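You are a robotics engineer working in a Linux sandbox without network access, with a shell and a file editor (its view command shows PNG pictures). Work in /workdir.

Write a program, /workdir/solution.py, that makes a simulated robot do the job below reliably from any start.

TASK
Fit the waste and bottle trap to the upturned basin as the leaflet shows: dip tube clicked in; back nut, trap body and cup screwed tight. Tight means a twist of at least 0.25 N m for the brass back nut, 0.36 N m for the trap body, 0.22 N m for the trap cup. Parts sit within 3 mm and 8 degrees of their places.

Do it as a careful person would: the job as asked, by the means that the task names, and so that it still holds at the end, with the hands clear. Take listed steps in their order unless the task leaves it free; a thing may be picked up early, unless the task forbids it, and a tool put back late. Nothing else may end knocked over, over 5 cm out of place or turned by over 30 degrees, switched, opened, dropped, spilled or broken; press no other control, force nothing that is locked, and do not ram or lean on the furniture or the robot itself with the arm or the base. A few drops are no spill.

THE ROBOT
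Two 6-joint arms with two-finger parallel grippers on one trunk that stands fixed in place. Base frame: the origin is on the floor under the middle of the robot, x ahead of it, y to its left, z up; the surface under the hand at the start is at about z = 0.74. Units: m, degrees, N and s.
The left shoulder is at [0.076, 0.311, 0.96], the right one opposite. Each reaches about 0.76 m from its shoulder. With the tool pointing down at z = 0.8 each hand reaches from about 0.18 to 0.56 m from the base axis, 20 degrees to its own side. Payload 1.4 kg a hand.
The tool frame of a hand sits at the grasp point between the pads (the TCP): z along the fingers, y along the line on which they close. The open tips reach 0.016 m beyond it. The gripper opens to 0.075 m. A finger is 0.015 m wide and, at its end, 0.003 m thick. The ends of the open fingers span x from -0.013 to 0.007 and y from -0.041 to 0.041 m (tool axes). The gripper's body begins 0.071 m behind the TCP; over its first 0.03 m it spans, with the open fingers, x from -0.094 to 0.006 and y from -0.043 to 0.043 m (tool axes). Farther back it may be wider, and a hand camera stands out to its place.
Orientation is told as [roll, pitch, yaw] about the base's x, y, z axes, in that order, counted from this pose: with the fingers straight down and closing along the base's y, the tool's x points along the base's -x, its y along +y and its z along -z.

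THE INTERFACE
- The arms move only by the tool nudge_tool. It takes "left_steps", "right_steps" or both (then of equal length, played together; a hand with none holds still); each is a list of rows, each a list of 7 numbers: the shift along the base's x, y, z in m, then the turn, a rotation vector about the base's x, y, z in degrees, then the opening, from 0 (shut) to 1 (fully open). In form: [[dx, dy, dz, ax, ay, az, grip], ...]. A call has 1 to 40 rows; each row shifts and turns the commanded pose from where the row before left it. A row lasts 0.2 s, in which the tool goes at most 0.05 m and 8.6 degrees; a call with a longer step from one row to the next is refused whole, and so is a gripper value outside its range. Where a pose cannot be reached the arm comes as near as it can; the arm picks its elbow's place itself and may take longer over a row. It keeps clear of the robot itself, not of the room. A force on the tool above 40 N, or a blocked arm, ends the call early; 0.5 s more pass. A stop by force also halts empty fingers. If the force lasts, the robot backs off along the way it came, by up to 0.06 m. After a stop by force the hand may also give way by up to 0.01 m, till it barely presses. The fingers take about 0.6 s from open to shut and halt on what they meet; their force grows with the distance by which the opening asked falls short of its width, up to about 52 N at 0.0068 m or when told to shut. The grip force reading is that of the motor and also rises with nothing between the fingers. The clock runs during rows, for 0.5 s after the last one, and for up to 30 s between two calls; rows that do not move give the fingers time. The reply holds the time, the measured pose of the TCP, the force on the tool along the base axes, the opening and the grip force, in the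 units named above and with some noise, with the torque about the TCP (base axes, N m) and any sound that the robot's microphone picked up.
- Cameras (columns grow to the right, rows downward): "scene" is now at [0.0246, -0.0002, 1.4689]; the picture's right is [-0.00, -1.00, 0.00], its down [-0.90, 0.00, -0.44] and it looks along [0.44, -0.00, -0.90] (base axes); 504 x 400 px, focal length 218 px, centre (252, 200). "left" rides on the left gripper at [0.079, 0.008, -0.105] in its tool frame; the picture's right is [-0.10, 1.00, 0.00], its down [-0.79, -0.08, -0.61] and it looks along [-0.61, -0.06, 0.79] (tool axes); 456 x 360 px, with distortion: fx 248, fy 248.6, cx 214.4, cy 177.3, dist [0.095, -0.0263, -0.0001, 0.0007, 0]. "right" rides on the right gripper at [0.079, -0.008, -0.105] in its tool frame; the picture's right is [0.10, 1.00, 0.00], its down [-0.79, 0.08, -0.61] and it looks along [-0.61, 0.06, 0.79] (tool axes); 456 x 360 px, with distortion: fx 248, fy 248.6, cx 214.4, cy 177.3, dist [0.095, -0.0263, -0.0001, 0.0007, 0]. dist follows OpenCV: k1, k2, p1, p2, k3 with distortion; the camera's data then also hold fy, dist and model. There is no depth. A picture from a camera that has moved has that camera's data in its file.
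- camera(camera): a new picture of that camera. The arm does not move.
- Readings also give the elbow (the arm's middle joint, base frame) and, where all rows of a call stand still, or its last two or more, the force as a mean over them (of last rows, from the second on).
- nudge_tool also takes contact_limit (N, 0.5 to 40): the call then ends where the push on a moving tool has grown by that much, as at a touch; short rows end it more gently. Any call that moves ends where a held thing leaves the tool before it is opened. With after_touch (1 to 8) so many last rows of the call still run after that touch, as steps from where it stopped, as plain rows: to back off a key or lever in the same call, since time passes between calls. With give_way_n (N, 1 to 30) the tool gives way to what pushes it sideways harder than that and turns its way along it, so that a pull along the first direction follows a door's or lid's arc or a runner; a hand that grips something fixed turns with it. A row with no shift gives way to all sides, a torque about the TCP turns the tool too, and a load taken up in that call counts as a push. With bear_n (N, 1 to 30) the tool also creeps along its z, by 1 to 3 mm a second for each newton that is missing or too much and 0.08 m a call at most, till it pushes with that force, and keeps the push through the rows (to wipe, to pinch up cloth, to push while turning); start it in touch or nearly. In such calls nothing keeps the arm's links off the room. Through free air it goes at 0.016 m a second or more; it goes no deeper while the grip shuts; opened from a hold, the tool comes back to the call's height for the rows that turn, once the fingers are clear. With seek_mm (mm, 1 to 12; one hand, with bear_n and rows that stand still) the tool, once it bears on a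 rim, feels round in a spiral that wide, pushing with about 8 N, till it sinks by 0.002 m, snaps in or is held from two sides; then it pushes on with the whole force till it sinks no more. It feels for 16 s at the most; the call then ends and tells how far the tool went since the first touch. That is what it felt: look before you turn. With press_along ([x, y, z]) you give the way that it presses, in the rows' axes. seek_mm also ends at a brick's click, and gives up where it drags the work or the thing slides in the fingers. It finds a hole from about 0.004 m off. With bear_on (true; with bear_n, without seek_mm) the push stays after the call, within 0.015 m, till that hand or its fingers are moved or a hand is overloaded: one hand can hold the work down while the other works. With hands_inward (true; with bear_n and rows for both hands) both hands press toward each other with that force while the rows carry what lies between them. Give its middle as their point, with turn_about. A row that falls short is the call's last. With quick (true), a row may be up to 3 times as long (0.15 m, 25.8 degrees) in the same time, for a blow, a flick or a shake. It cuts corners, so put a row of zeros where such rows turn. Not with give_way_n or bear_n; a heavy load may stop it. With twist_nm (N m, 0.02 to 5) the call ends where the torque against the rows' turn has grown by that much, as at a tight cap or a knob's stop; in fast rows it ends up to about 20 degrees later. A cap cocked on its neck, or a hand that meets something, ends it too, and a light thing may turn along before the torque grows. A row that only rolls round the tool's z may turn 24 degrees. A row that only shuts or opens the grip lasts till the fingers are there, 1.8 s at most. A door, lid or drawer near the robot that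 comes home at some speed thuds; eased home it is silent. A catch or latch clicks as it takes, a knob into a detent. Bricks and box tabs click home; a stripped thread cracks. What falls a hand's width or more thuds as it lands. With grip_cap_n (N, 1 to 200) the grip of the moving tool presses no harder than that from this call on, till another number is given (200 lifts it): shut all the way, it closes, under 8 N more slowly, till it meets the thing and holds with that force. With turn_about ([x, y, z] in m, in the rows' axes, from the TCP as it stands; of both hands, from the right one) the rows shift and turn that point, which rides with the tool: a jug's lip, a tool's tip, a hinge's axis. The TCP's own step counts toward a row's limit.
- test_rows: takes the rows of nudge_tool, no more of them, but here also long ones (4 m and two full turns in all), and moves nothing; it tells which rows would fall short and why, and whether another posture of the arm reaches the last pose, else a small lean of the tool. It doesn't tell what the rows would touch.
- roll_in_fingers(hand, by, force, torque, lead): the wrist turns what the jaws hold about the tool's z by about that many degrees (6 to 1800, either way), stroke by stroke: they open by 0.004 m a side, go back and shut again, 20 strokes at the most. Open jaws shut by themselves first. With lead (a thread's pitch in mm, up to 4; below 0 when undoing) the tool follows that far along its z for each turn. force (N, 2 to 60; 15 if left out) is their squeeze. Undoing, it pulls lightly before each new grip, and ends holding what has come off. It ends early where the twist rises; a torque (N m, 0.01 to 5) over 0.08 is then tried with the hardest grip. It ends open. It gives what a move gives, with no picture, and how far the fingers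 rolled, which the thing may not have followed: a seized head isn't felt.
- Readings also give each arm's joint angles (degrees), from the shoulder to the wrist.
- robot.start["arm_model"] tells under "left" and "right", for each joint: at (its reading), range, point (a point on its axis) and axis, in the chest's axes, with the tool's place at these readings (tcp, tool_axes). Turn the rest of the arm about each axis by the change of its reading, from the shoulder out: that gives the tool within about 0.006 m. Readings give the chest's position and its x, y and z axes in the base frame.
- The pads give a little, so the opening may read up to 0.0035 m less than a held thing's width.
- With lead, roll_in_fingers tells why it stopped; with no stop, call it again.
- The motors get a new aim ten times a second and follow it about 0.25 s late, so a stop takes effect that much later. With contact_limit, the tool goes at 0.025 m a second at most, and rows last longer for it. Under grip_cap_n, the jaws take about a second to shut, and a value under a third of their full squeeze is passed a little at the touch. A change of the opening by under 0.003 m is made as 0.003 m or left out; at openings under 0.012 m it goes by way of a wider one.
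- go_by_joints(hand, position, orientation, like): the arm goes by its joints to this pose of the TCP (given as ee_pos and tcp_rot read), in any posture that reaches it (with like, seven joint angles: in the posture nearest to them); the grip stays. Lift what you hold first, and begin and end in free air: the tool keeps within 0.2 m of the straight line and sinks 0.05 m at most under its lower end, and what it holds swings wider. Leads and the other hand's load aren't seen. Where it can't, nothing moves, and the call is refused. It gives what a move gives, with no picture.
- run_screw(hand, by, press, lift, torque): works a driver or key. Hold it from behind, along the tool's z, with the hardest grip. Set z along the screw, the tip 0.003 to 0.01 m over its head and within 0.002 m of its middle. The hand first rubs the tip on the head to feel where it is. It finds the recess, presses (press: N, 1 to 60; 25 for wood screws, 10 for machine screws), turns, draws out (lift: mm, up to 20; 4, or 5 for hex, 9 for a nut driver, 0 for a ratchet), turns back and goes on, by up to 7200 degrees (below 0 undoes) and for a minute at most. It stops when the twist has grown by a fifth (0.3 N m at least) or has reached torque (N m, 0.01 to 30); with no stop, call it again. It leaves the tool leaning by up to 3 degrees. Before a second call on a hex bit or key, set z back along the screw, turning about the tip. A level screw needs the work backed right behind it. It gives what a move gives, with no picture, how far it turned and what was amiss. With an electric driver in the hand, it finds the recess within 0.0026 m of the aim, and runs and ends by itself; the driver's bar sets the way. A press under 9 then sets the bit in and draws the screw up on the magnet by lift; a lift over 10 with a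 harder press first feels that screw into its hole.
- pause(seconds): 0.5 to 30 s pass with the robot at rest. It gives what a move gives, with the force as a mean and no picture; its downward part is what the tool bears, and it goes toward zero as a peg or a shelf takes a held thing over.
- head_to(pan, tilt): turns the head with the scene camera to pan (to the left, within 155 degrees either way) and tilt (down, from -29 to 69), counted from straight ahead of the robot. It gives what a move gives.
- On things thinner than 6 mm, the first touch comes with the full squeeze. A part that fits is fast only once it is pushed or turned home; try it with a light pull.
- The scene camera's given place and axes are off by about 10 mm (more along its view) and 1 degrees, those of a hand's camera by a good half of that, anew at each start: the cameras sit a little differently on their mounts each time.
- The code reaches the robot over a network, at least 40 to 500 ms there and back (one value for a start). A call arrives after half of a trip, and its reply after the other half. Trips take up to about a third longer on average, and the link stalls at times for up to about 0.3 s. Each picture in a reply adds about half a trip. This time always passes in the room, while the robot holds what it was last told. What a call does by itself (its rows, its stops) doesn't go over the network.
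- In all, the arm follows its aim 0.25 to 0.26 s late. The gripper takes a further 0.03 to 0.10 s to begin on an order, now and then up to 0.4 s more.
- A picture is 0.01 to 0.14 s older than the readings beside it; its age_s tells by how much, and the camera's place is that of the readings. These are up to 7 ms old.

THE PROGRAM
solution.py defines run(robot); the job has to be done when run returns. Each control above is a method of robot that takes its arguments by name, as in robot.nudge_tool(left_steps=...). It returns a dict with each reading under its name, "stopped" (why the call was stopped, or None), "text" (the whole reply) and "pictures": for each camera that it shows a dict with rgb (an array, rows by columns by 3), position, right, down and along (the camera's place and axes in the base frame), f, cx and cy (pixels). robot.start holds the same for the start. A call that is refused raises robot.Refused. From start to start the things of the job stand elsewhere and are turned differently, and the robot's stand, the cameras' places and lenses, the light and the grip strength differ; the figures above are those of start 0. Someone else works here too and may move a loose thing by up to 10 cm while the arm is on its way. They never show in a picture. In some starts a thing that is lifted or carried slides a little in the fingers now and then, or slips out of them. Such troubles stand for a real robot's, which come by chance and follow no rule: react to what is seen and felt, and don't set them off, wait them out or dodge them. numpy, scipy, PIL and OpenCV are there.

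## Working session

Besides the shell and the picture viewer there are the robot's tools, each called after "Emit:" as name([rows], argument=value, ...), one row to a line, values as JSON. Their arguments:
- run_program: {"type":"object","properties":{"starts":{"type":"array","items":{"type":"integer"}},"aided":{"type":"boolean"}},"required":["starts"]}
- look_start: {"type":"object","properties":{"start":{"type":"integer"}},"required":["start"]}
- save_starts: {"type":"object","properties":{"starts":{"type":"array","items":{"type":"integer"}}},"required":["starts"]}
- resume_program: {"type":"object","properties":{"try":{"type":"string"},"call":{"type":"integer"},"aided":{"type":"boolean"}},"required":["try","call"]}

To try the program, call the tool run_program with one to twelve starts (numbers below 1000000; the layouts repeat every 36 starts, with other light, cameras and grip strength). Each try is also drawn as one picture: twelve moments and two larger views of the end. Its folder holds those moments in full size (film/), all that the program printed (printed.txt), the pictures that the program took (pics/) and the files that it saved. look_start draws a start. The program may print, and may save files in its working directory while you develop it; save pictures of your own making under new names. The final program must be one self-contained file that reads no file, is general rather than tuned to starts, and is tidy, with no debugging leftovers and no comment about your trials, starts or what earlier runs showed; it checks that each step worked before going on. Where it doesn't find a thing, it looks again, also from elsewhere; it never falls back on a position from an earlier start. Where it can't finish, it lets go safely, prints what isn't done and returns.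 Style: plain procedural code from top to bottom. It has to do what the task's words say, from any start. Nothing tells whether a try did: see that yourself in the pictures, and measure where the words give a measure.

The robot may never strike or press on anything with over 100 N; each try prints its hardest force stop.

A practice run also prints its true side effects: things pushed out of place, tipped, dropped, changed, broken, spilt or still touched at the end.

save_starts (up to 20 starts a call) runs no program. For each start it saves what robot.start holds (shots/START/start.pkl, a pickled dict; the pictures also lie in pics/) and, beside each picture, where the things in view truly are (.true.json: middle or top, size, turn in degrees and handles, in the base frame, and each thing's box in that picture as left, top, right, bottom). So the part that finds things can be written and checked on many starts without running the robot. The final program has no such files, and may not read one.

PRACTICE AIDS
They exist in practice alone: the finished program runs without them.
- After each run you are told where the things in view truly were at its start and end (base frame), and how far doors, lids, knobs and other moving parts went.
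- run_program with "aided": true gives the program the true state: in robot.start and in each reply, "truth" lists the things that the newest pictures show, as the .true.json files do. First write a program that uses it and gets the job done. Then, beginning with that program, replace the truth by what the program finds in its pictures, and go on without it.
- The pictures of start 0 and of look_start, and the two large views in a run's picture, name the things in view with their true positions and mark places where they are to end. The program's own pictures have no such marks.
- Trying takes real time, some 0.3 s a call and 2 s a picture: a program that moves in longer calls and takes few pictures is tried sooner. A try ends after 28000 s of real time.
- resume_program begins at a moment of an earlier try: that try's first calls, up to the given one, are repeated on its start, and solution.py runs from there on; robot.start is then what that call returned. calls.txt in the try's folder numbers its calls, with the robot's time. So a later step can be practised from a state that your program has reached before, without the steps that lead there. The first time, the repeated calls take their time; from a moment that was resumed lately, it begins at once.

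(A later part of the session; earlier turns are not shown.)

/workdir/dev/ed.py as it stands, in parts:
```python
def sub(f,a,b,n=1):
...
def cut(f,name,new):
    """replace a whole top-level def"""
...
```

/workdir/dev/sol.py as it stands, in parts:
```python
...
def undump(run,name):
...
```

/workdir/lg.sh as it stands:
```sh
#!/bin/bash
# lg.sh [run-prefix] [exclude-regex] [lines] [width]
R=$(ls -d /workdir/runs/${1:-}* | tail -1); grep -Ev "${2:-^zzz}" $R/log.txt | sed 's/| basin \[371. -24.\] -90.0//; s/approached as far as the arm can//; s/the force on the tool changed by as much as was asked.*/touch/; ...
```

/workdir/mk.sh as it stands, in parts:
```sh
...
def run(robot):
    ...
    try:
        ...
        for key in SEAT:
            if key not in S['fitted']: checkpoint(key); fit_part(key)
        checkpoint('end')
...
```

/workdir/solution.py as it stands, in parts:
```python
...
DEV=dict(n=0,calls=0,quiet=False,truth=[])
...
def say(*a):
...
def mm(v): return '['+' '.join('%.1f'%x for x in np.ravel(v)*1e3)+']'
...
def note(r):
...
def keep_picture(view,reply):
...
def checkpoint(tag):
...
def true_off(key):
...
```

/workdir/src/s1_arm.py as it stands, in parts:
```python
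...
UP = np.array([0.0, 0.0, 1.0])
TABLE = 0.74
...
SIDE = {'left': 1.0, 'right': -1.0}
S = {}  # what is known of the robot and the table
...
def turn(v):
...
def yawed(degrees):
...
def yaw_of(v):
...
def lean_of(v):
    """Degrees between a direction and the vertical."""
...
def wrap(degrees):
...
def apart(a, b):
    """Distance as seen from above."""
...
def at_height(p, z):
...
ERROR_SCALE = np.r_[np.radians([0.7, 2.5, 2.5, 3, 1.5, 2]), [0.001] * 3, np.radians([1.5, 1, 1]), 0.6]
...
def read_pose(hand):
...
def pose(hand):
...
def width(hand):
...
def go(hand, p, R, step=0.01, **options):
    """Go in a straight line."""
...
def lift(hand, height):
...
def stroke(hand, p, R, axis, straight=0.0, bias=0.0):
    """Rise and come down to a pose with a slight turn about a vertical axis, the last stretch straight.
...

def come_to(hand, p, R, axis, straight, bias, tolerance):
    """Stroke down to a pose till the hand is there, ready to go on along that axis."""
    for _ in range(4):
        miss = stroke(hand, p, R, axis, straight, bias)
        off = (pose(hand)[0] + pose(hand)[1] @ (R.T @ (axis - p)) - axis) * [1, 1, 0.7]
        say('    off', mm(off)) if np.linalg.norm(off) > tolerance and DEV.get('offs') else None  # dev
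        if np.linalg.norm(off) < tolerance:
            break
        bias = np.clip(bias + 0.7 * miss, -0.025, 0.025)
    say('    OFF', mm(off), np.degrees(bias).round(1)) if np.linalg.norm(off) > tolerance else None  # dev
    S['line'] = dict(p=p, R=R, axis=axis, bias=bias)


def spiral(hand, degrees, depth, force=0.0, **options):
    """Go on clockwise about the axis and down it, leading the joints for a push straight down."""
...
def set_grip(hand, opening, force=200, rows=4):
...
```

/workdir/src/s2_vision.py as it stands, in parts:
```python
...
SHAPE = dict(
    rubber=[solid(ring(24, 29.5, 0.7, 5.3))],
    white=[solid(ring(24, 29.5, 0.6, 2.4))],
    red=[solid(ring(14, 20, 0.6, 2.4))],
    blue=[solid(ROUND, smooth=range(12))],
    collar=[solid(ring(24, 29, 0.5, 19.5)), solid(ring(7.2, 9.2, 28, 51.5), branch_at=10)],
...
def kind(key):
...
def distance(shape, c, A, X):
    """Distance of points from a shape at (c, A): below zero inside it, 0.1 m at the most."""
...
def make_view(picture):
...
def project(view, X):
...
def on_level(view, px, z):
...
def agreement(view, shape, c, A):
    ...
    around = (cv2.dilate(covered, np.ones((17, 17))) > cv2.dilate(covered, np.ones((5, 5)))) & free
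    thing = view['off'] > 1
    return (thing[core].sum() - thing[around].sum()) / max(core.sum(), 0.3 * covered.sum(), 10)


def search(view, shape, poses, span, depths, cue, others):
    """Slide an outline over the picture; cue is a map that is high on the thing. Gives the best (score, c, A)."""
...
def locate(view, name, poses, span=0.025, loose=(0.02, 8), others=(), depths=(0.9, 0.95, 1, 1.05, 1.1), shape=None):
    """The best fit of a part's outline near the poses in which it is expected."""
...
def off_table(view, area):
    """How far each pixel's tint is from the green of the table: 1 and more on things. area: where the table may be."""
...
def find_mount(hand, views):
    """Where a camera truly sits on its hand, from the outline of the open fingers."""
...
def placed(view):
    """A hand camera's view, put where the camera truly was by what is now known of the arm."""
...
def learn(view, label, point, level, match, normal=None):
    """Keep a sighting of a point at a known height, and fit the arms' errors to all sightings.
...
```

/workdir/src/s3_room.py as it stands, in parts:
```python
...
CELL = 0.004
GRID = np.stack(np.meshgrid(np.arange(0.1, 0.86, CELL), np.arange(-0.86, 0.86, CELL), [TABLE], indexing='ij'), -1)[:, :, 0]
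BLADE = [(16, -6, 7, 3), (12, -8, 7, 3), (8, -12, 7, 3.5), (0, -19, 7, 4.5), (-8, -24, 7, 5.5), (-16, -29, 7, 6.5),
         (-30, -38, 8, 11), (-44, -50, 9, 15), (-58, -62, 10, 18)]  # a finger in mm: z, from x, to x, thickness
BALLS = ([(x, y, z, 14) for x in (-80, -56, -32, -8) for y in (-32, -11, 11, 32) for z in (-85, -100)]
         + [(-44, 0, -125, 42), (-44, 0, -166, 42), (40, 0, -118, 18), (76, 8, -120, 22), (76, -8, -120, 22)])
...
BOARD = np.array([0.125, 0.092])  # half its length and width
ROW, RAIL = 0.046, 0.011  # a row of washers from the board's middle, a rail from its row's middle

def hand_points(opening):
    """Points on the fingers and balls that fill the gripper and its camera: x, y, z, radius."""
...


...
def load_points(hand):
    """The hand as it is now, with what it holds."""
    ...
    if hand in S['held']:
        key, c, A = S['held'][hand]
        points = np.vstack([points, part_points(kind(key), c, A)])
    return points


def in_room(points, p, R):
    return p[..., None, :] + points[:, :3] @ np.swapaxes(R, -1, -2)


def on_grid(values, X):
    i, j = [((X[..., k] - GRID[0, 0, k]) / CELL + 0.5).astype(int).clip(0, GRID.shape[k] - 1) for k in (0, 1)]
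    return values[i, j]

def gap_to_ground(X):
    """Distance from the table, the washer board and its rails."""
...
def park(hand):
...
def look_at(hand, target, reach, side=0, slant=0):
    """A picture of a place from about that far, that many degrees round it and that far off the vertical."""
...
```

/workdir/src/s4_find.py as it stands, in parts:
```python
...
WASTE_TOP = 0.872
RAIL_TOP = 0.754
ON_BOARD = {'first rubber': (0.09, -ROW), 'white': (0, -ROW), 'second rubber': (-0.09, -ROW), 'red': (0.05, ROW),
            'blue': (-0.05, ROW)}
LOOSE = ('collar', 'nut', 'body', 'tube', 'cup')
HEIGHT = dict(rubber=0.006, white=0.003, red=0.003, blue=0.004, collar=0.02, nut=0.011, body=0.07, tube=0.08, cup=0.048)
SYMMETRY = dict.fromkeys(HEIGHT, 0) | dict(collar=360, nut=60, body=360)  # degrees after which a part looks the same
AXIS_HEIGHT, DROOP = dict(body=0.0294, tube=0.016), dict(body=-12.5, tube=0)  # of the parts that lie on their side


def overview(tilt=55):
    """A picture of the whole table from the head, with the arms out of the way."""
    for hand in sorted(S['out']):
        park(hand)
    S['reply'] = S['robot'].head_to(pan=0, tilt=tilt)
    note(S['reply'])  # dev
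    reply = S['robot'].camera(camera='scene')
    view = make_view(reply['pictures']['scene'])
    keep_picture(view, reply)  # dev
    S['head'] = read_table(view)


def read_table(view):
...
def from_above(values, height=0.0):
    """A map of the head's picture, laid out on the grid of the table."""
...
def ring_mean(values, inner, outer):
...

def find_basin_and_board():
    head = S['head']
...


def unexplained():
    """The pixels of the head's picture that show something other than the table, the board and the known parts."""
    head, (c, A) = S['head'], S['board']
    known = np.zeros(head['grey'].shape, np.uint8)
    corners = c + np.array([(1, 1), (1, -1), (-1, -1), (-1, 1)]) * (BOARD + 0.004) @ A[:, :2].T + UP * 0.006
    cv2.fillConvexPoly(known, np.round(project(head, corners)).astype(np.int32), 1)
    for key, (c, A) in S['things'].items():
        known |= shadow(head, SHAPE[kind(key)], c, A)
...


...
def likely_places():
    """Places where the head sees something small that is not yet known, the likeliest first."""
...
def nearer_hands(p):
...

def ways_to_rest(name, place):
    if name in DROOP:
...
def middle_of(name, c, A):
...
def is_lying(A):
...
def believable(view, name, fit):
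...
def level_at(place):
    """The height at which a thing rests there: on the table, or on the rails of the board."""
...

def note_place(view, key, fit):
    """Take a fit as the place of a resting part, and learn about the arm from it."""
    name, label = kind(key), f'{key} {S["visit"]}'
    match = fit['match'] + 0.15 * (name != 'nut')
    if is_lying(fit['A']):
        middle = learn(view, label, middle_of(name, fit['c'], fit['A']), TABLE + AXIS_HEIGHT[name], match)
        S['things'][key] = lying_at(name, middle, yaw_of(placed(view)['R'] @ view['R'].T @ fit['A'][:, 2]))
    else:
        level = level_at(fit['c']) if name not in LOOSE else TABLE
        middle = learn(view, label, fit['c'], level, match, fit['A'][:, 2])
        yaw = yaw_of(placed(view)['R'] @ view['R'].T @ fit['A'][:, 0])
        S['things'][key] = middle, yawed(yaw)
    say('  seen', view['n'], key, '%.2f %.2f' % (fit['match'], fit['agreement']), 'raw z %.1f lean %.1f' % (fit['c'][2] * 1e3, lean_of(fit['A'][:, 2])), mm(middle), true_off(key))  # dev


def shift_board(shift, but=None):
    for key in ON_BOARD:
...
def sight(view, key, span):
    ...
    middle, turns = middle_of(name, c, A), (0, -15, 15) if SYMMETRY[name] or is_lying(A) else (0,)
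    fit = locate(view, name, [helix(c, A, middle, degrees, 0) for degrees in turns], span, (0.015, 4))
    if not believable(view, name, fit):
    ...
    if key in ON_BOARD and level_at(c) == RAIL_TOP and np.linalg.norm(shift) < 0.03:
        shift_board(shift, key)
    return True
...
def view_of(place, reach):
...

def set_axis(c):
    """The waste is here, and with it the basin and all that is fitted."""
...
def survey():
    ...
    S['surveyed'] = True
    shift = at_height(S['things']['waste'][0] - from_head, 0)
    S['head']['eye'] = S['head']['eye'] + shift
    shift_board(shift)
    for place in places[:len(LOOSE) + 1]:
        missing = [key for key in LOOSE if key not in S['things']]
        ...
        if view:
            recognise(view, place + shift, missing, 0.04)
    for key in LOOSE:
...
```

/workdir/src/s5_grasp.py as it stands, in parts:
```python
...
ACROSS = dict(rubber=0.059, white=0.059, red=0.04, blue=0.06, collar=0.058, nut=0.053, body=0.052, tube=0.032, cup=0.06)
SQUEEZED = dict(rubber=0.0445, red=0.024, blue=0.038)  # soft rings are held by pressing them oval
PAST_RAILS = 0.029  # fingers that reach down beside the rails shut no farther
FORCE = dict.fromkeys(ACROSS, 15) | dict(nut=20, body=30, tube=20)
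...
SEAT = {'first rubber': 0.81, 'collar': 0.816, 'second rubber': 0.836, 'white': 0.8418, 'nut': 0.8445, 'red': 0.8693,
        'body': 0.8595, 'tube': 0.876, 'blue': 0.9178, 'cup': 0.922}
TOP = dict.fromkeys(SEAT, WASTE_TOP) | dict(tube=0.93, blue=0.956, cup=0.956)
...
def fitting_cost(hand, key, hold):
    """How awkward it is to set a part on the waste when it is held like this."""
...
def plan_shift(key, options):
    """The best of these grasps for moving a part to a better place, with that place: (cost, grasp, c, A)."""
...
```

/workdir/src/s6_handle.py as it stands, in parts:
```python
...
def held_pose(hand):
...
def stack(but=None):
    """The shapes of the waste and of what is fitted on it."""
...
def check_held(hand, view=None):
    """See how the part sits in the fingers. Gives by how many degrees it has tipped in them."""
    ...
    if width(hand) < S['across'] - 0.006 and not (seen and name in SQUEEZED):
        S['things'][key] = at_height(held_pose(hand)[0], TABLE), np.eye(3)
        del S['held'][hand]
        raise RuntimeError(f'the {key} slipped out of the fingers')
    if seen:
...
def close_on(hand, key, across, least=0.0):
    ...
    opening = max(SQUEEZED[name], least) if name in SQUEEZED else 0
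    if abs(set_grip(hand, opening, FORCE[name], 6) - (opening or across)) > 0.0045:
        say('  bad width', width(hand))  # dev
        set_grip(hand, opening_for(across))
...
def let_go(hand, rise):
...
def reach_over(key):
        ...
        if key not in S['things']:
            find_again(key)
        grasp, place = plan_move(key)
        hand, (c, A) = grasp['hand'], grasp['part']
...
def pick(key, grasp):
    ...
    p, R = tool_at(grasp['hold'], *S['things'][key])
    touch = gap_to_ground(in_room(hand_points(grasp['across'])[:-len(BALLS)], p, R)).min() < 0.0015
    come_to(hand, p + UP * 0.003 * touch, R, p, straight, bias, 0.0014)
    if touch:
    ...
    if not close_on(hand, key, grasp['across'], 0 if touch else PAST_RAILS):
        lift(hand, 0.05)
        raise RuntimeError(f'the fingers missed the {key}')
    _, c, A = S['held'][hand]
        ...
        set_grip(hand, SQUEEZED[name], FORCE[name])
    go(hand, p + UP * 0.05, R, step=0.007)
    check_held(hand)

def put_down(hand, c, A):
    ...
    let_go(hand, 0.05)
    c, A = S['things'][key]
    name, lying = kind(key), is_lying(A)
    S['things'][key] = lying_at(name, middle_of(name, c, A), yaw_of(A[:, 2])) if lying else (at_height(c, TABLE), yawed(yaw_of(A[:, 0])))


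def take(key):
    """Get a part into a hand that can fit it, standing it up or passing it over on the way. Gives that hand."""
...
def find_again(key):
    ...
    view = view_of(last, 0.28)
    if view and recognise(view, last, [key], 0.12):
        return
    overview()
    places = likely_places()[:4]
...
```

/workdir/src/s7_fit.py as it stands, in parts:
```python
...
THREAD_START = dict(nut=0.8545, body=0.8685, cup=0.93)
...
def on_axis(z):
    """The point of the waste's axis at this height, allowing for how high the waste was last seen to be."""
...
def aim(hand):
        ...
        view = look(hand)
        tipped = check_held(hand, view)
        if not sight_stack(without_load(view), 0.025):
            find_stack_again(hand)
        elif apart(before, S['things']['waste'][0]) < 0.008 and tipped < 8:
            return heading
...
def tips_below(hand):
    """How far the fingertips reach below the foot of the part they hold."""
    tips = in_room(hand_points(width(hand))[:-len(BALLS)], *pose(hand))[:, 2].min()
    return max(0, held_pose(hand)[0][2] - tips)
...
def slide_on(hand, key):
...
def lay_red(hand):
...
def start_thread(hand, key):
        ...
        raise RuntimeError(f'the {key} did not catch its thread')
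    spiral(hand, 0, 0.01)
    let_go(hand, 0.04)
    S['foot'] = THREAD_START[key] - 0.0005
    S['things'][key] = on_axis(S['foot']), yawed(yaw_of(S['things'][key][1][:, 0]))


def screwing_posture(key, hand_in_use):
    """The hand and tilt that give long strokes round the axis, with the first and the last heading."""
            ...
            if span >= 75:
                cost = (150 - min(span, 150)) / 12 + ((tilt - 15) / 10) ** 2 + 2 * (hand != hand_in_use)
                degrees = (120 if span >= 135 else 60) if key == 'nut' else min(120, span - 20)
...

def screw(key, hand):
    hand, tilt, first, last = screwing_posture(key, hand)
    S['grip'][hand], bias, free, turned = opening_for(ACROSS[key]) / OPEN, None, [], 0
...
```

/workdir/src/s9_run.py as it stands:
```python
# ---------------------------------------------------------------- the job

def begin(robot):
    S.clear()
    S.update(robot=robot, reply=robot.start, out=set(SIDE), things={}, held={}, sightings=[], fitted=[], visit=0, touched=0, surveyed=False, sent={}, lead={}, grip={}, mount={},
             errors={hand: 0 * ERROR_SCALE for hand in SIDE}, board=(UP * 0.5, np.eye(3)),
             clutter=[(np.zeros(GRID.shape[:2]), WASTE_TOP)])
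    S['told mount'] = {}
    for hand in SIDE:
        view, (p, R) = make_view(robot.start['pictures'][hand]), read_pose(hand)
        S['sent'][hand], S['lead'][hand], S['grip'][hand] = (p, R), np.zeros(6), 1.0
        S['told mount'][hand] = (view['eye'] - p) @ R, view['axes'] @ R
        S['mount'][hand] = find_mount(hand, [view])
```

```bash
cd /workdir && ./lg.sh '' 'zzz' 200 170 | tail -11; python3 dev/show.py 058 4 2.2 80 33 34 35r 18; cat > dev/e5.py <<'EOF'
from sol import *
import sys
D=[d for r in sys.argv[1:] for d in undump(r,'strokes')]
# repeatability of consecutive strokes at the same place
E=[];P=[]
for a,b in zip(D,D[1:]):
    if a[0]==b[0] and abs(a[1]-b[1]).max()<0.1: E.append((b[2]+b[3])-(a[2]+a[3])); P.append(b[7])
E=np.degrees(E);P=np.array(P)*1e3
print(len(E),'joint rms',np.sqrt((E**2).mean(0)).round(2),'mean',E.mean(0).round(2),'pos rms',np.sqrt((P**2).mean(0)).round(2))
print('need mean',np.degrees(np.mean([d[2]+d[3] for d in D],0)).round(2),'sd',np.degrees(np.std([d[2]+d[3] for d in D],0)).round(2))
EOF
cd dev; python3 e5.py 058
```

```text
 plan second rubber left cost 1/1 tilt 15 hd -61
  seen 31 second rubber 0.77 1.00 raw z 751.7 lean 2.4 [337.4 295.6 753.9] {off 7 -10 -0 y-86/-61}
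  seen 32 second rubber 0.81 1.00 raw z 753.6 lean 1.4 [338.4 297.2 753.9] {off 8 -9 -0 y-86/-61}
  held 33 0.68 [-0.8 0.1 0.1] tip 4.1 w 42.8 
  held 34 0.66 [0.1 0.0 -0.3] tip 0.2 w 42.8 
  waste 34 left 1.00 [370.2 -80.1 872.0] b 0.74
    OFF [-1.1 1.4 -0.6] [-0.   0.  -0.3  0.3  0.   0.1]
    spy 35 lined {-4 3 882 t4 y-56} foot 878.7
    lowered, held up 9.9 w 42.8
EXC RuntimeError('the second rubber does not go down') fit_part:1845 slide_on:1615 round_out:1605 lower:1600
101 309.4 s nudge_tool
17 joint rms [0.16 0.29 0.6  0.42 0.23 0.24] mean [ 0.04  0.07 -0.09  0.03  0.06  0.07] pos rms [1.2  1.24 1.17]
need mean [ 0.01  0.03 -0.07  0.07 -0.09  0.13] sd [0.16 0.24 0.37 0.26 0.21 0.16]
```

View /workdir/dev/z.png

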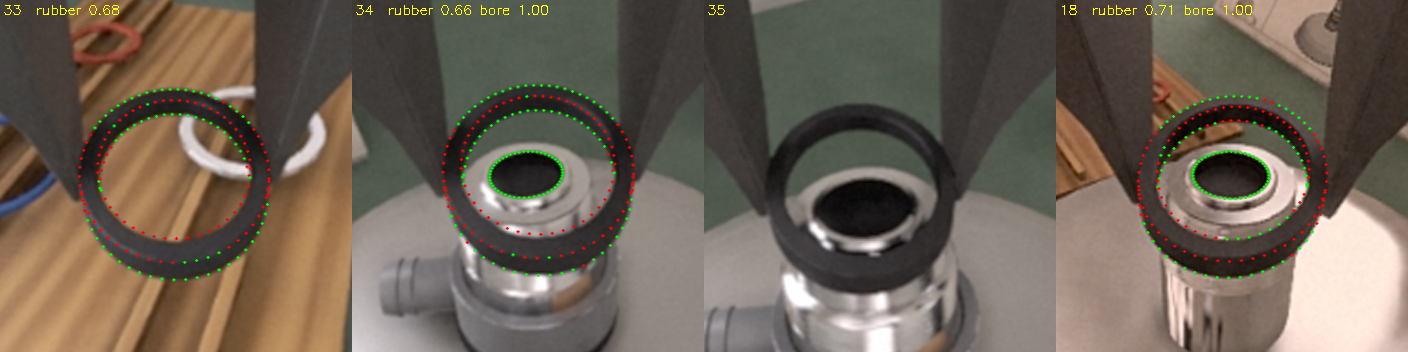

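```bash
cd /workdir && python3 - <<'EOF'
import sys; sys.path.insert(0,'dev')
from ed import *
# ---- strokes: averaged bias
cut('s1_arm.py','come_to','''
def come_to(hand, p, R, axis, straight, bias, tolerance):
    """Stroke down to a pose till the hand is there, ready to go on along that axis. bias: how a like stroke missed."""
    needs = [0.6 * bias]
    for tries in range(8):
        bias = np.mean(needs, 0).clip(-0.025, 0.025)
        needs.append(bias + stroke(hand, p, R, axis, straight, bias))
        off = (pose(hand)[0] + pose(hand)[1] @ (R.T @ (axis - p)) - axis) * [1, 1, 0.6]
        say('    off', mm(off)) if np.linalg.norm(off) > tolerance and DEV.get('offs') else None  # dev
        if np.linalg.norm(off) < tolerance + 0.00015 * tries:
            break
    say('    OFF', mm(off), np.degrees(bias).round(1)) if np.linalg.norm(off) > tolerance + 0.00015 * tries else None  # dev
    S['line'] = dict(p=p, R=R, axis=axis, bias=np.mean(needs, 0).clip(-0.025, 0.025))
''')
sub('s5_grasp.py',"rubber=0.0445","rubber=0.046")
# ---- agreement only where the table can be seen
sub('s2_vision.py',"""    thing = view['off'] > 1
    return (thing[core].sum() - thing[around].sum()) / max(core.sum(), 0.3 * covered.sum(), 10)""",
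"""    thing, bare = view['off'] > 1, view['bare']
    gain = thing[core & bare].sum() - thing[around & bare].sum() + 0.6 * (core & ~bare).sum()
    return gain / max(core.sum(), 0.3 * covered.sum(), 10)""")
cut('s4_find.py','overview','''
def overview(tilt=55):
    """A picture of the whole table from the head, with the arms out of the way."""
    for hand in sorted(S['out']):
        park(hand)
    S['reply'] = S['robot'].head_to(pan=0, tilt=tilt)
    note(S['reply'])  # dev
    reply = S['robot'].camera(camera='scene')
    view = make_view(reply['pictures']['scene'])
    keep_picture(view, reply)  # dev
    S['head'] = read_table(dict(view, eye=view['eye'] + S['head shift']))
''')
cut('s4_find.py','read_table','''
def board_shadow(view):
    (c, A), covered = S['board'], np.zeros(view['grey'].shape, np.uint8)
    corners = c + np.array([(1, 1), (1, -1), (-1, -1), (-1, 1)]) * (BOARD + 0.004) @ A[:, :2].T + UP * 0.006
    rim = np.linspace(corners, np.roll(corners, 1, 0), 12).reshape(-1, 3)
    rim = rim[(rim - view['eye']) @ view['axes'][2] > 0.03]
    if len(rim) > 2:
        cv2.fillConvexPoly(covered, cv2.convexHull(np.round(project(view, rim)).astype(np.int32)), 1)
    return covered


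def read_table(view):
    """Adds to a view what differs from the table's green, and where neither the basin nor the board covers it."""
    rows, columns = np.indices(view['grey'].shape)
    X = on_level(view, np.dstack([columns, rows]), TABLE)
    area = (abs(X[..., 0] - 0.45) < 0.3) & (abs(X[..., 1]) < 0.8) & (view['free'] > 0)
    bare = np.ones_like(area)
    if 'basin' in S['things']:
        sight_lines = X[..., None, :] + (view['eye'] - X)[..., None, :] * np.linspace(0.02, 0.7, 12)[:, None]
        bare = (distance(SHAPE['basin'], *S['things']['basin'], sight_lines).min(-1) > 0.012) & (board_shadow(view) == 0)
    return dict(view, off=off_table(view, area), bare=bare)
''')
cut('s4_find.py','find_basin_and_board','''
def wooden():
    tan = S['head']['warm'] - S['head']['cool']
    return from_above((tan - np.median(tan[S['head']['off'] < 0.5]) > 0.2) & (S['head']['off'] > 2), 0.008)


def find_basin():
    steel, green = from_above(S['head']['off'] > 0.9, 0.02) * (1 - wooden()), from_above(S['head']['off'] < 0.9)
    score = (ring_mean(steel, 0, 0.115) + ring_mean(green, 0.14, 0.16)) * (abs(GRID[..., 0] - 0.48) < 0.24)
    say('basin', mm(GRID.reshape(-1, 3)[score.argmax()]), '%.2f' % score.max())  # dev
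    return at_height(GRID.reshape(-1, 3)[score.argmax()], WASTE_TOP) if score.max() > 1.1 else None


def find_board():
    """The washer board's middle and axes, either way round."""
    boards, wood = [], cv2.morphologyEx((wooden() > 0.5).astype(np.uint8), cv2.MORPH_CLOSE, np.ones((5, 5)))
    for contour in cv2.findContours(wood, cv2.RETR_EXTERNAL, cv2.CHAIN_APPROX_NONE)[0]:
        box = cv2.boxPoints(cv2.minAreaRect(contour))[:, ::-1] * CELL + GRID[0, 0, :2]
        short, long = sorted([box[1] - box[0], box[2] - box[1]], key=np.linalg.norm)
        sizes = np.array([np.linalg.norm(long), np.linalg.norm(short), cv2.contourArea(contour) * CELL ** 2])
        wrong = abs(sizes / [*2 * BOARD, 4 * BOARD.prod()] - 1).sum()
        boards.append((wrong, np.r_[box.mean(0), TABLE], yawed(yaw_of(long))))
    wrong, *board = min(boards, key=lambda b: b[0], default=(1, None))
    say('board', mm(board[0]), '%.0f %.2f' % (yaw_of(board[1][:, 0]), wrong)) if wrong < 1 else None  # dev
    return board if wrong < 0.5 else None


def find_basin_and_board():
    basin, board = find_basin(), find_board()
    if basin is None or board is None:
        return False
    (middle, A), head = board, S['head']
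    grey_rings = ring_mean(from_above(head['cool'] - head['warm'] + head['light'], 0.015), 0.022, 0.031)
    if on_grid(grey_rings, middle + A[:, 1] * ROW) > on_grid(grey_rings, middle - A[:, 1] * ROW):
        A = A @ yawed(180)
    S['board'] = middle, A
    S['things'].update(basin=(basin, np.eye(3)), waste=(basin, np.eye(3)))
    for key, place in ON_BOARD.items():
        S['things'][key] = at_height(middle + A[:, :2] @ place, RAIL_TOP), np.eye(3)
    return True


def follow_board():
    """Whether the head sees the board elsewhere than it was; the washers on it have then gone with it."""
    (c0, A0), (c, A) = S['board'], find_board() or S['board']
    Y = yawed(wrap(2 * yaw_of(A0.T @ A[:, 0])) / 2)
    moved = apart(c, c0) > 0.025 or abs(yaw_of(Y[:, 0])) > 8
    if moved:
        move_board(c - c0, Y)
    return moved
''')
sub('s4_find.py',"""    head, (c, A) = S['head'], S['board']
    known = np.zeros(head['grey'].shape, np.uint8)
    corners = c + np.array([(1, 1), (1, -1), (-1, -1), (-1, 1)]) * (BOARD + 0.004) @ A[:, :2].T + UP * 0.006
    cv2.fillConvexPoly(known, np.round(project(head, corners)).astype(np.int32), 1)
""","""    head, known = S['head'], board_shadow(S['head'])
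""")
cut('s4_find.py','lying_at','''
def lying_at(name, middle, yaw, side=1):
    """The pose of a long part on its side. side: 1 with the trap body's outlet to the left of its axis, else -1."""
    z = yawed(yaw)[:, 0]
    x = np.cross(UP, z) * side
    A = turn(z * side * np.radians(DROOP[name])) @ np.c_[x, np.cross(z, x), z]
    return at_height(middle, TABLE + AXIS_HEIGHT[name]) - z * HEIGHT[name] / 2, A


def laid_flat(name, c, A):
    """The resting pose on the table that is nearest to this one."""
    if is_lying(A):
        return lying_at(name, middle_of(name, c, A), yaw_of(A[:, 2]), -1 if A[2, 1] < 0 else 1)
    return at_height(c, TABLE), yawed(yaw_of(A[:, 0]))
''')
cut('s4_find.py','ways_to_rest','''
def ways_to_rest(name, place, fallen=False):
    """Poses in which a part may lie on the table or the board: as it is laid out, or also as it may fall."""
    yaws, sides = range(0, SYMMETRY[name] or 1, 20), (1, -1) if fallen and name == 'body' else (1,)
    upright = [(at_height(place, level_at(place)), yawed(yaw)) for yaw in yaws]
    if name not in DROOP or name == 'cup' and not fallen:
        return upright
    lying = [lying_at(name, place, yaw, side) for yaw in range(0, 180 if name == 'tube' else 360, 15) for side in sides]
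    return lying + upright * fallen


def ways_to_hang(key):
    """Poses in which a part may have stuck on the waste."""
    name = kind(key)
    leans = [np.eye(3)] + [turn(np.radians(lean) * v) for lean in (12, 26) for v in yawed(np.arange(0, 360, 60))[..., 0]]
    return [(on_axis(z), B @ yawed(yaw)) for z in (SEAT[key] + 0.003, TOP[key] - 0.008)
            for B in leans[:7 if SYMMETRY[name] else None] for yaw in range(0, SYMMETRY[name] or 1, 30)]


def is_perched(c, A):
    """Whether a part lies otherwise than flat on the table or the board."""
    return 10 < lean_of(A[:, 2]) < 70 or apart(c, S['things']['basin'][0]) < 0.115
''')
sub('s4_find.py',"AXIS_HEIGHT, DROOP = dict(body=0.0294, tube=0.016), dict(body=-12.5, tube=0)  # of the parts that lie on their side",
"AXIS_HEIGHT, DROOP = dict(body=0.0294, tube=0.016, cup=0.03), dict(body=-12.5, tube=0, cup=0)  # of parts on their side")
cut('s4_find.py','note_place','''
def note_place(view, key, fit):
    """Take a fit as the place of a resting part, and learn about the arm from it."""
    name, c, A = kind(key), fit['c'], fit['A']
    label, match = f'{key} {S["visit"]}', fit['match'] + 0.15 * (name != 'nut')
    if is_perched(c, A):
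        S['things'][key] = c, A
    elif is_lying(A):
        middle = learn(view, label, middle_of(name, c, A), TABLE + AXIS_HEIGHT[name], match)
        A = placed(view)['R'] @ view['R'].T @ A
        S['things'][key] = laid_flat(name, middle - A[:, 2] * HEIGHT[name] / 2, A)
    else:
        c = learn(view, label, c, level_at(c), match, A[:, 2])
        S['things'][key] = c, yawed(yaw_of(placed(view)['R'] @ view['R'].T @ A[:, 0]))
    say('  seen', view['n'], key, '%.2f %.2f' % (fit['match'], fit['agreement']), 'raw z %.1f lean %.1f' % (fit['c'][2] * 1e3, lean_of(fit['A'][:, 2])), mm(c), true_off(key))  # dev
''')
cut('s4_find.py','shift_board','''
def move_board(shift, Y=np.eye(3), but=None):
    middle, axes = S['board']
    for key, (c, A) in S['things'].items():
        if key in ON_BOARD and key != but and level_at(c) == RAIL_TOP:
            S['things'][key] = middle + shift + Y @ (c - middle), Y @ A
    S['board'] = middle + shift, Y @ axes
''')
sub('s4_find.py',"        shift_board(shift, key)","        move_board(shift, but=key)")
sub('s4_find.py',"for degrees in turns], span, (0.015, 4))","for degrees in turns], span, (0.015, 4), stack())")
cut('s4_find.py','recognise','''
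def recognise(view, choices, span):
    """Which of these parts, each with its possible poses, is in the picture. Notes where it is."""
    found, table = [], read_table(view)
    for key, poses in choices.items():
        name = kind(key)
        seen = table if name in LOOSE else view
        fit = locate(seen, name, poses, span, (0.02, 6), stack(), (0.93, 1, 1.07))
        middle = middle_of(name, fit['c'], fit['A'])
        known = any(np.linalg.norm((middle - middle_of(kind(k), *S['things'][k])) * [1, 1, 3]) < 0.03
                    for k in S['things'] if kind(k) in HEIGHT)
        if believable(seen, name, fit) and not known and fit['match'] > 0.42 * is_perched(fit['c'], fit['A']):
            found.append((fit['match'] + fit['agreement'], key, fit))
    say('  nothing', view['n'], 'at', mm(poses[0][0]), '%.2f %.2f' % (fit['match'], fit['agreement']), known, fit.get('dbg2')) if not found else None  # dev
    if found:
        note_place(view, *max(found, key=lambda f: f[0])[1:])
    return bool(found)
''')
sub('s4_find.py',"""    shift = at_height(S['things']['waste'][0] - from_head, 0)
    S['head']['eye'] = S['head']['eye'] + shift
    shift_board(shift)
""","""    shift = S['head shift'] = at_height(S['things']['waste'][0] - from_head, 0)
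    S['head']['eye'] = S['head']['eye'] + shift
    move_board(shift)
""")
sub('s4_find.py',"            recognise(view, place + shift, missing, 0.04)","            recognise(view, {key: ways_to_rest(key, place + shift) for key in missing}, 0.04)")
sub('s4_find.py',"            find_again(key)","            find_again(key, None)")
# move shared helpers forward
s7=open('src/s7_fit.py').read()
import re
m=re.search(r'def on_axis.*?\n\n\n',s7,re.S); open('src/s7_fit.py','w').write(s7.replace(m.group(0),''))
s6=open('src/s6_handle.py').read(); m2=re.search(r'def stack.*?\n\n\n',s6,re.S); open('src/s6_handle.py','w').write(s6.replace(m2.group(0),''))
sub('s4_find.py',"def set_axis(c):",m.group(0)+m2.group(0)+"def set_axis(c):")
cut('s6_handle.py','find_again','''
def look_for(key, place, span=0.1):
    """Look round a place on the table, and on the basin if that is near."""
    name, view, basin = kind(key), view_of(place, 0.28), on_axis(SEAT['first rubber'])
    if view and recognise(view, {key: ways_to_rest(name, place, True)}, span):
        return True
    on_basin = [(c + UP * (basin[2] - 0.006 - TABLE), A) for c, A in ways_to_rest(name, basin, True)]
    view = apart(place, basin) < 0.2 and view_of(basin, 0.26)
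    return view and recognise(view, {key: on_basin}, 0.1)


def find_again(key, last):
    """Look for a part on the waste and round its last place, then where the head sees something, then everywhere."""
    say(' find again', key)  # dev
    S['visit'] += 1
    if last is not None:
        last, on_board = at_height(last, TABLE), level_at(last) == RAIL_TOP
        for side in (50, -45, 0) if apart(last, on_axis(0)) < 0.06 else ():
            view = look_at(nearer_hands(last)[0], on_axis(TOP[key]), 0.16, side, 45)
            if view and recognise(view, {key: ways_to_hang(key)}, 0.025):
                return
        if not on_board and look_for(key, last):
            return
    overview()
    if last is not None and on_board:
        S['things'][key] = at_height(last, RAIL_TOP), np.eye(3)
        moved = follow_board()
        last = S['things'].pop(key)[0]
        if look_for(key, last, 0.04 if moved else 0.1):
            return
    everywhere = sorted(GRID[25:150:35, 60:-60:40].reshape(-1, 3), key=lambda p: apart(p, on_axis(0) if last is None else last))
    for place in likely_places()[:5] + everywhere:
        if look_for(key, place):
            return
    raise RuntimeError(f'the {key} was not found')
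''')
sub('s6_handle.py',"        S['things'][key] = at_height(held_pose(hand)[0], TABLE), np.eye(3)\n        del S['held'][hand]\n","        S['lost at'] = held_pose(hand)[0]\n        del S['held'][hand]\n")
sub('s6_handle.py',"            find_again(key)\n        grasp","            find_again(key, S['lost at'])\n        grasp")
sub('s6_handle.py',"            find_again(key)\n        elif","            S['lost at'] = S['things'].pop(key)[0]\n        elif")
sub('s6_handle.py',"""    c, A = S['things'][key]
    name, lying = kind(key), is_lying(A)
    S['things'][key] = lying_at(name, middle_of(name, c, A), yaw_of(A[:, 2])) if lying else (at_height(c, TABLE), yawed(yaw_of(A[:, 0])))
""","""    S['things'][key] = laid_flat(kind(key), *S['things'][key])


def set_aside(hand):
    """Put what a hand holds down on a free spot."""
    key, c, A = S['held'][hand]
    S['things'][key] = held_pose(hand)[0], np.eye(3)
    _, grasp, *place = plan_shift(key, [dict(hand=hand, cost=0, across=S['across'], hold=(c, A))])
    del S['things'][key]
    if not grasp:
        raise RuntimeError(f'there is no room to put the {key} down')
    put_down(hand, *place)


def sits_firmly(hand):
    """Whether a part is still deep and straight enough in the fingers to be fitted."""
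    key, c, A = S['held'][hand]
    height, tips = HEIGHT[kind(key)], ((finger_points(width(hand))[:, :3] - c) @ A[:, 2]).min()
    return height - tips > min(0.005, height / 2) and fitting_cost(hand, key, (c, A)) < 100
""")
sub('s6_handle.py',"""    if abs(set_grip(hand, opening, FORCE[name], 6) - (opening or across)) > 0.0045:
""","""    reached = set_grip(hand, opening, FORCE[name], 6)
    if min(abs(reached - across), abs(reached - (opening or across))) > 0.0045:
""")
sub('s6_handle.py',"    go(hand, p + UP * 0.05, R, step=0.007)\n","    over_stack = (TOP[key] + 0.02 - (p + R @ c)[2]) * (apart(p, on_axis(0)) < 0.05)\n    go(hand, p + UP * max(0.05, over_stack), R, step=0.007)\n")
sub('s6_handle.py',"    touch = gap_to_ground(in_room(hand_points(grasp['across'])[:-len(BALLS)], p, R)).min() < 0.0015\n",
"    fingers = in_room(finger_points(grasp['across']), p, R)\n    touch = min(gap_to_ground(fingers).min(), distance(SHAPE['basin'], *S['things']['basin'], fingers).min()) < 0.0015\n")
cut('s3_room.py','hand_points','''
def finger_points(opening):
    """Points on the fingers: x, y, z, radius."""
    return np.array([(x, side * (opening * 500 + y), z, 0) for z, x0, x1, thickness in BLADE
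                     for x in np.linspace(x0, x1, 4) for y in (0, thickness) for side in (1, -1)]) / 1000


def hand_points(opening):
    """The fingers' points, and balls that fill the gripper and its camera."""
    return np.vstack([finger_points(opening), np.array(BALLS) / 1000])
''')
sub('s7_fit.py',"hand_points(width(hand))[:-len(BALLS)]","finger_points(width(hand))")
sub('s7_fit.py',"        tipped = check_held(hand, view)\n","        tipped = check_held(hand, view)\n        if not sits_firmly(hand):\n            raise RuntimeError(f'the {S[\"held\"][hand][0]} has slid in the fingers')\n")
cut('s7_fit.py','fit_part','')
sub('s7_fit.py',"    spiral(hand, 0, 0.01)\n    let_go(hand, 0.04)\n    S['foot'] = THREAD_START[key] - 0.0005\n","    S['foot'] = THREAD_START[key] - 0.0005\n    spiral(hand, 0, 0.01)\n    let_go(hand, 0.04)\n")
sub('s7_fit.py',"    lift(hand, 0.05)\n    raise RuntimeError(f'the {key} does not come tight')","    S['foot'], S['lost at'] = None, S['things'].pop(key)[0]\n    raise RuntimeError(f'the {key} does not come tight')")
sub('s7_fit.py',"def screw(key, hand):\n    hand, tilt, first, last = screwing_posture(key, hand)","def screw(key):\n    hand, tilt, first, last = screwing_posture(key)")
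sub('s7_fit.py',"def screwing_posture(key, hand_in_use):","def screwing_posture(key):")
sub('s7_fit.py',"2 * (hand != hand_in_use)","2 * (hand not in S['out'])")
open('src/s9_run.py','w').write('''# ---------------------------------------------------------------- the job

def begin(robot):
    S.clear()
    S.update({'robot': robot, 'reply': robot.start, 'out': set(SIDE), 'sent': {}, 'lead': {}, 'grip': {}, 'mount': {},
              'told mount': {}, 'errors': {hand: 0 * ERROR_SCALE for hand in SIDE}, 'head shift': np.zeros(3),
              'sightings': [], 'visit': 0, 'touched': 0, 'surveyed': False, 'things': {}, 'held': {}, 'fitted': [],
              'foot': None, 'lost at': None, 'board': (UP * 0.5, np.eye(3)),
              'clutter': [(np.zeros(GRID.shape[:2]), WASTE_TOP)]})
    for hand in SIDE:
        view, (p, R) = make_view(robot.start['pictures'][hand]), read_pose(hand)
        S['sent'][hand], S['lead'][hand], S['grip'][hand] = (p, R), np.zeros(6), 1.0
        S['told mount'][hand] = (view['eye'] - p) @ R, view['axes'] @ R
        S['mount'][hand] = find_mount(hand, [view])


def stand_back():
    """Get the hands off the work. A part that is not on its thread stays in the fingers."""
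    for hand in sorted(S['out']):
        if hand not in S['held']:
            set_grip(hand, max(0.068, width(hand)))
        elif S['foot']:
            let_go(hand, 0)
        X = in_room(load_points(hand), *pose(hand))
        top = np.where(apart(X, on_axis(0)) < 0.06, TOP[list(SEAT)[len(S['fitted'])]], TABLE + 0.03)
        lift(hand, max(0.005, (top + 0.02 - X[:, 2]).max()))


def set_on(hand, key):
    if key in THREAD_START:
        start_thread(hand, key)
    elif key == 'red':
        lay_red(hand)
    elif key == 'tube':
        click_tube(hand)
    elif key == 'blue':
        seat_blue(hand)
    else:
        slide_on(hand, key)


def try_part(key, attempt):
    """One attempt at a part, from wherever the last one left it. True once it is seen in its place."""
    if attempt:
        stand_back()
    for hand in list(S['held']):
        check_held(hand)
        if not sits_firmly(hand) or attempt % 4 == 0:
            set_aside(hand)
    dropped_on = attempt and not S['held'] and key not in S['things'] and apart(S['lost at'], on_axis(0)) < 0.03
    if dropped_on and key not in ('tube', *THREAD_START) and seated(key):
        return True
    if not S['foot']:
        set_on(next(iter(S['held']), None) or take(key), key)
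    if key in THREAD_START:
        DEV['screwing'] = True  # dev
        screw(key)
        DEV['screwing'] = False  # dev
    if seated(key):
        return True
    S['foot'], S['lost at'] = None, S['things'].pop(key)[0]
    return False


def fit_part(key):
    for attempt in range(12):
        try:
            if try_part(key, attempt):
                S['fitted'].append(key)
                S['foot'] = None
                return
        except RuntimeError as trouble:
            say(' TROUBLE', trouble)  # dev
            checkpoint('retry ' + key)  # dev
            if 'was not found' in str(trouble):
                raise
    raise RuntimeError(f'the {key} could not be fitted')
''')
EOF
python3 - <<'EOF'
s=open('/workdir/mk.sh').read()
s=s.replace("if key not in S['fitted']: checkpoint(key); fit_part(key)","if key not in S['fitted']: checkpoint(key); fit_part(key)")
open('/workdir/mk.sh','w').write(s)
EOF
./mk.sh; python3 -m pyflakes solution.py 2>/dev/null | head
```

```text
  File "<stdin>", line 257
    ""","""    S['things'][key] = laid_flat(kind(key), *S['things'][key])
        ^^^^^^^^^^^^^^^^^^^^^^^^^^^^^^^^^^^^^^^^^^^^^^^^^^^^^^^^^^^^^^^^^
SyntaxError: invalid syntax. Perhaps you forgot a comma?
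```

Emit:
run_program(starts=[35], aided=true)

```text
start 35: the program ran to its end; ended at 455 s after 156 calls; force stops 0; side effects: none; picture: runs/059_start35/film.png
truly, at the start (base frame, m): upturned steel basin middle [0.364, -0.079, 0.806], turned -177.0 degrees; thick rubber washer middle [0.33, 0.306, 0.757], turned -86.0 degrees; grey overflow collar middle [0.258, -0.29, 0.75], turned 87.0 degrees; thick rubber washer middle [0.343, 0.127, 0.757], turned -86.0 degrees; white plastic washer middle [0.336, 0.216, 0.755], turned -86.0 degrees; small red washer middle [0.432, 0.173, 0.755], turned -86.0 degrees; blue sealing ring middle [0.424, 0.273, 0.756], turned -86.0 degrees; brass back nut middle [0.276, -0.501, 0.745], turned -49.0 degrees; trap body middle [0.306, -0.385, 0.766], turned 179.0 degrees; grey dip tube middle [0.429, -0.564, 0.756], turned -142.0 degrees; trap cup middle [0.456, -0.352, 0.764], turned -154.0 degrees; washer board middle [0.382, 0.22, 0.747], turned -86.0 degrees
truly, at the end (base frame, m): upturned steel basin middle [0.364, -0.079, 0.806], turned -177.0 degrees; thick rubber washer middle [0.364, -0.079, 0.839], turned -80.0 degrees; grey overflow collar middle [0.369, -0.069, 0.826], turned 60.0 degrees; thick rubber washer middle [0.364, -0.079, 0.813], turned -123.0 degrees; white plastic washer middle [0.364, -0.079, 0.843], turned -96.0 degrees; small red washer middle [0.432, 0.173, 0.755], turned -86.0 degrees; blue sealing ring middle [0.424, 0.273, 0.756], turned -86.0 degrees; brass back nut middle [0.364, -0.079, 0.86], turned 27.0 degrees; trap body middle [0.306, -0.385, 0.766], turned 179.0 degrees; trap cup middle [0.456, -0.352, 0.764], turned -154.0 degrees; washer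 board middle [0.382, 0.22, 0.747], turned -86.0 degrees; trap leaflet middle [0.683, 0.125, 0.873], turned -88.0 degrees; thread tape spool middle [0.35, 0.72, 0.748], turned -90.0 degrees
```

```bash
cd /workdir && ./lg.sh '' 'mount|waste [0-9]|  seen |lowered| plan |held .*tip [0-4]\.|down' 100 170
```

```text
basin [376.0 -84.0 872.0] 1.98 board [385.0 212.4 740.0] 94 0.06
== first rubber call 31 t88
    spy 19 lined {0 -2 883 t4 y-98} foot 880.2
 seated first rubber 22 True 0.79 [-0.1 1.0 0.2] lean 0.6 {0 0 813 t0 y-123} 
== collar call 57 t167
    OFF [-0.2 -0.7 -1.1] [ 0.1 -0.1 -0.3  0.2 -0.2  0.2]
    spy 27 lined {-1 10 883 t4 y90} foot 873.4
 seated collar 30 True 0.72 [-0.1 0.9 -0.4] lean 0.7 {5 10 826 t0 y60} 
== second rubber call 82 t239
    spy 35 lined {-2 1 884 t5 y-55} foot 880.8
 seated second rubber 38 True 0.65 [0.6 -0.2 0.1] lean 0.8 {1 0 839 t0 y-80} 
== white call 106 t310
    OFF [0.5 -1.1 3.2] [ 0.   0.2  0.7 -0.4 -0.1  0.3]
    spy 43 lined {1 1 885 t1 y-66} foot 884.0
 seated white 46 True 0.57 [-1.2 0.5 0.7] lean 0.8 {0 0 843 t0 y-96} 
== nut call 131 t380
   !! c146 stopped in row 18 (right hand): the held thing left the tool
    OFF [1.4 0.3 -1.2] [ 0.2 -0.  -0.3  0.3 -0.1  0.2]
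    spy 52 lined {0 0 860 t0 y27} foot 873.3
    spy 53 on 9.2 {0 0 860 t0 y27} foot 862.6
    spy 54 turned {0 0 860 t0 y27} foot 862.5
  held 55 0.42 [-0.1 -4.1 12.3] tip 22.0 w 0.0 
EXC RuntimeError('the nut slipped out of the fingers') fit_part:1834 start_thread:1696 check_held:1385
156 454.5 s camera
```

```bash
cd /workdir && ./lg.sh '' 'zzz' 200 170 | sed -n '/== nut/,$p' | head -9; ls -t /tmp/bash_jobs.$UID/ | head -4; ls /tmp/bash_jobs.$UID/$(ls -t /tmp/bash_jobs.$UID/ | sed -n 3p); python3 dev/show.py 059 4 2.2 80 49 50 51 52r
```

```text
== nut call 131 t380
 plan nut right cost 0/0 tilt 15 hd -28
  seen 47 nut 0.33 0.75 raw z 746.1 lean 4.7 [318.5 -536.5 740.0] {off 4 -3 1 y-56/6}
 plan nut right cost 0/0 tilt 15 hd 19
  seen 48 nut 0.76 0.98 raw z 740.7 lean 0.6 [319.1 -539.3 740.0] {off 4 -6 1 y-56/4}
  seen 49 nut 0.71 0.98 raw z 739.9 lean 0.6 [317.7 -540.0 739.8] {off 3 -7 0 y-56/4}
  held 50 0.66 [-0.7 -0.1 -0.4] tip 0.6 w 52.2 
  held 51 0.66 [1.6 -0.1 5.3] tip 1.2 w 51.8 
  waste 51 right 1.00 [370.0 -80.5 871.9] b 0.26
199fe79daa71
199fe79daa71
```

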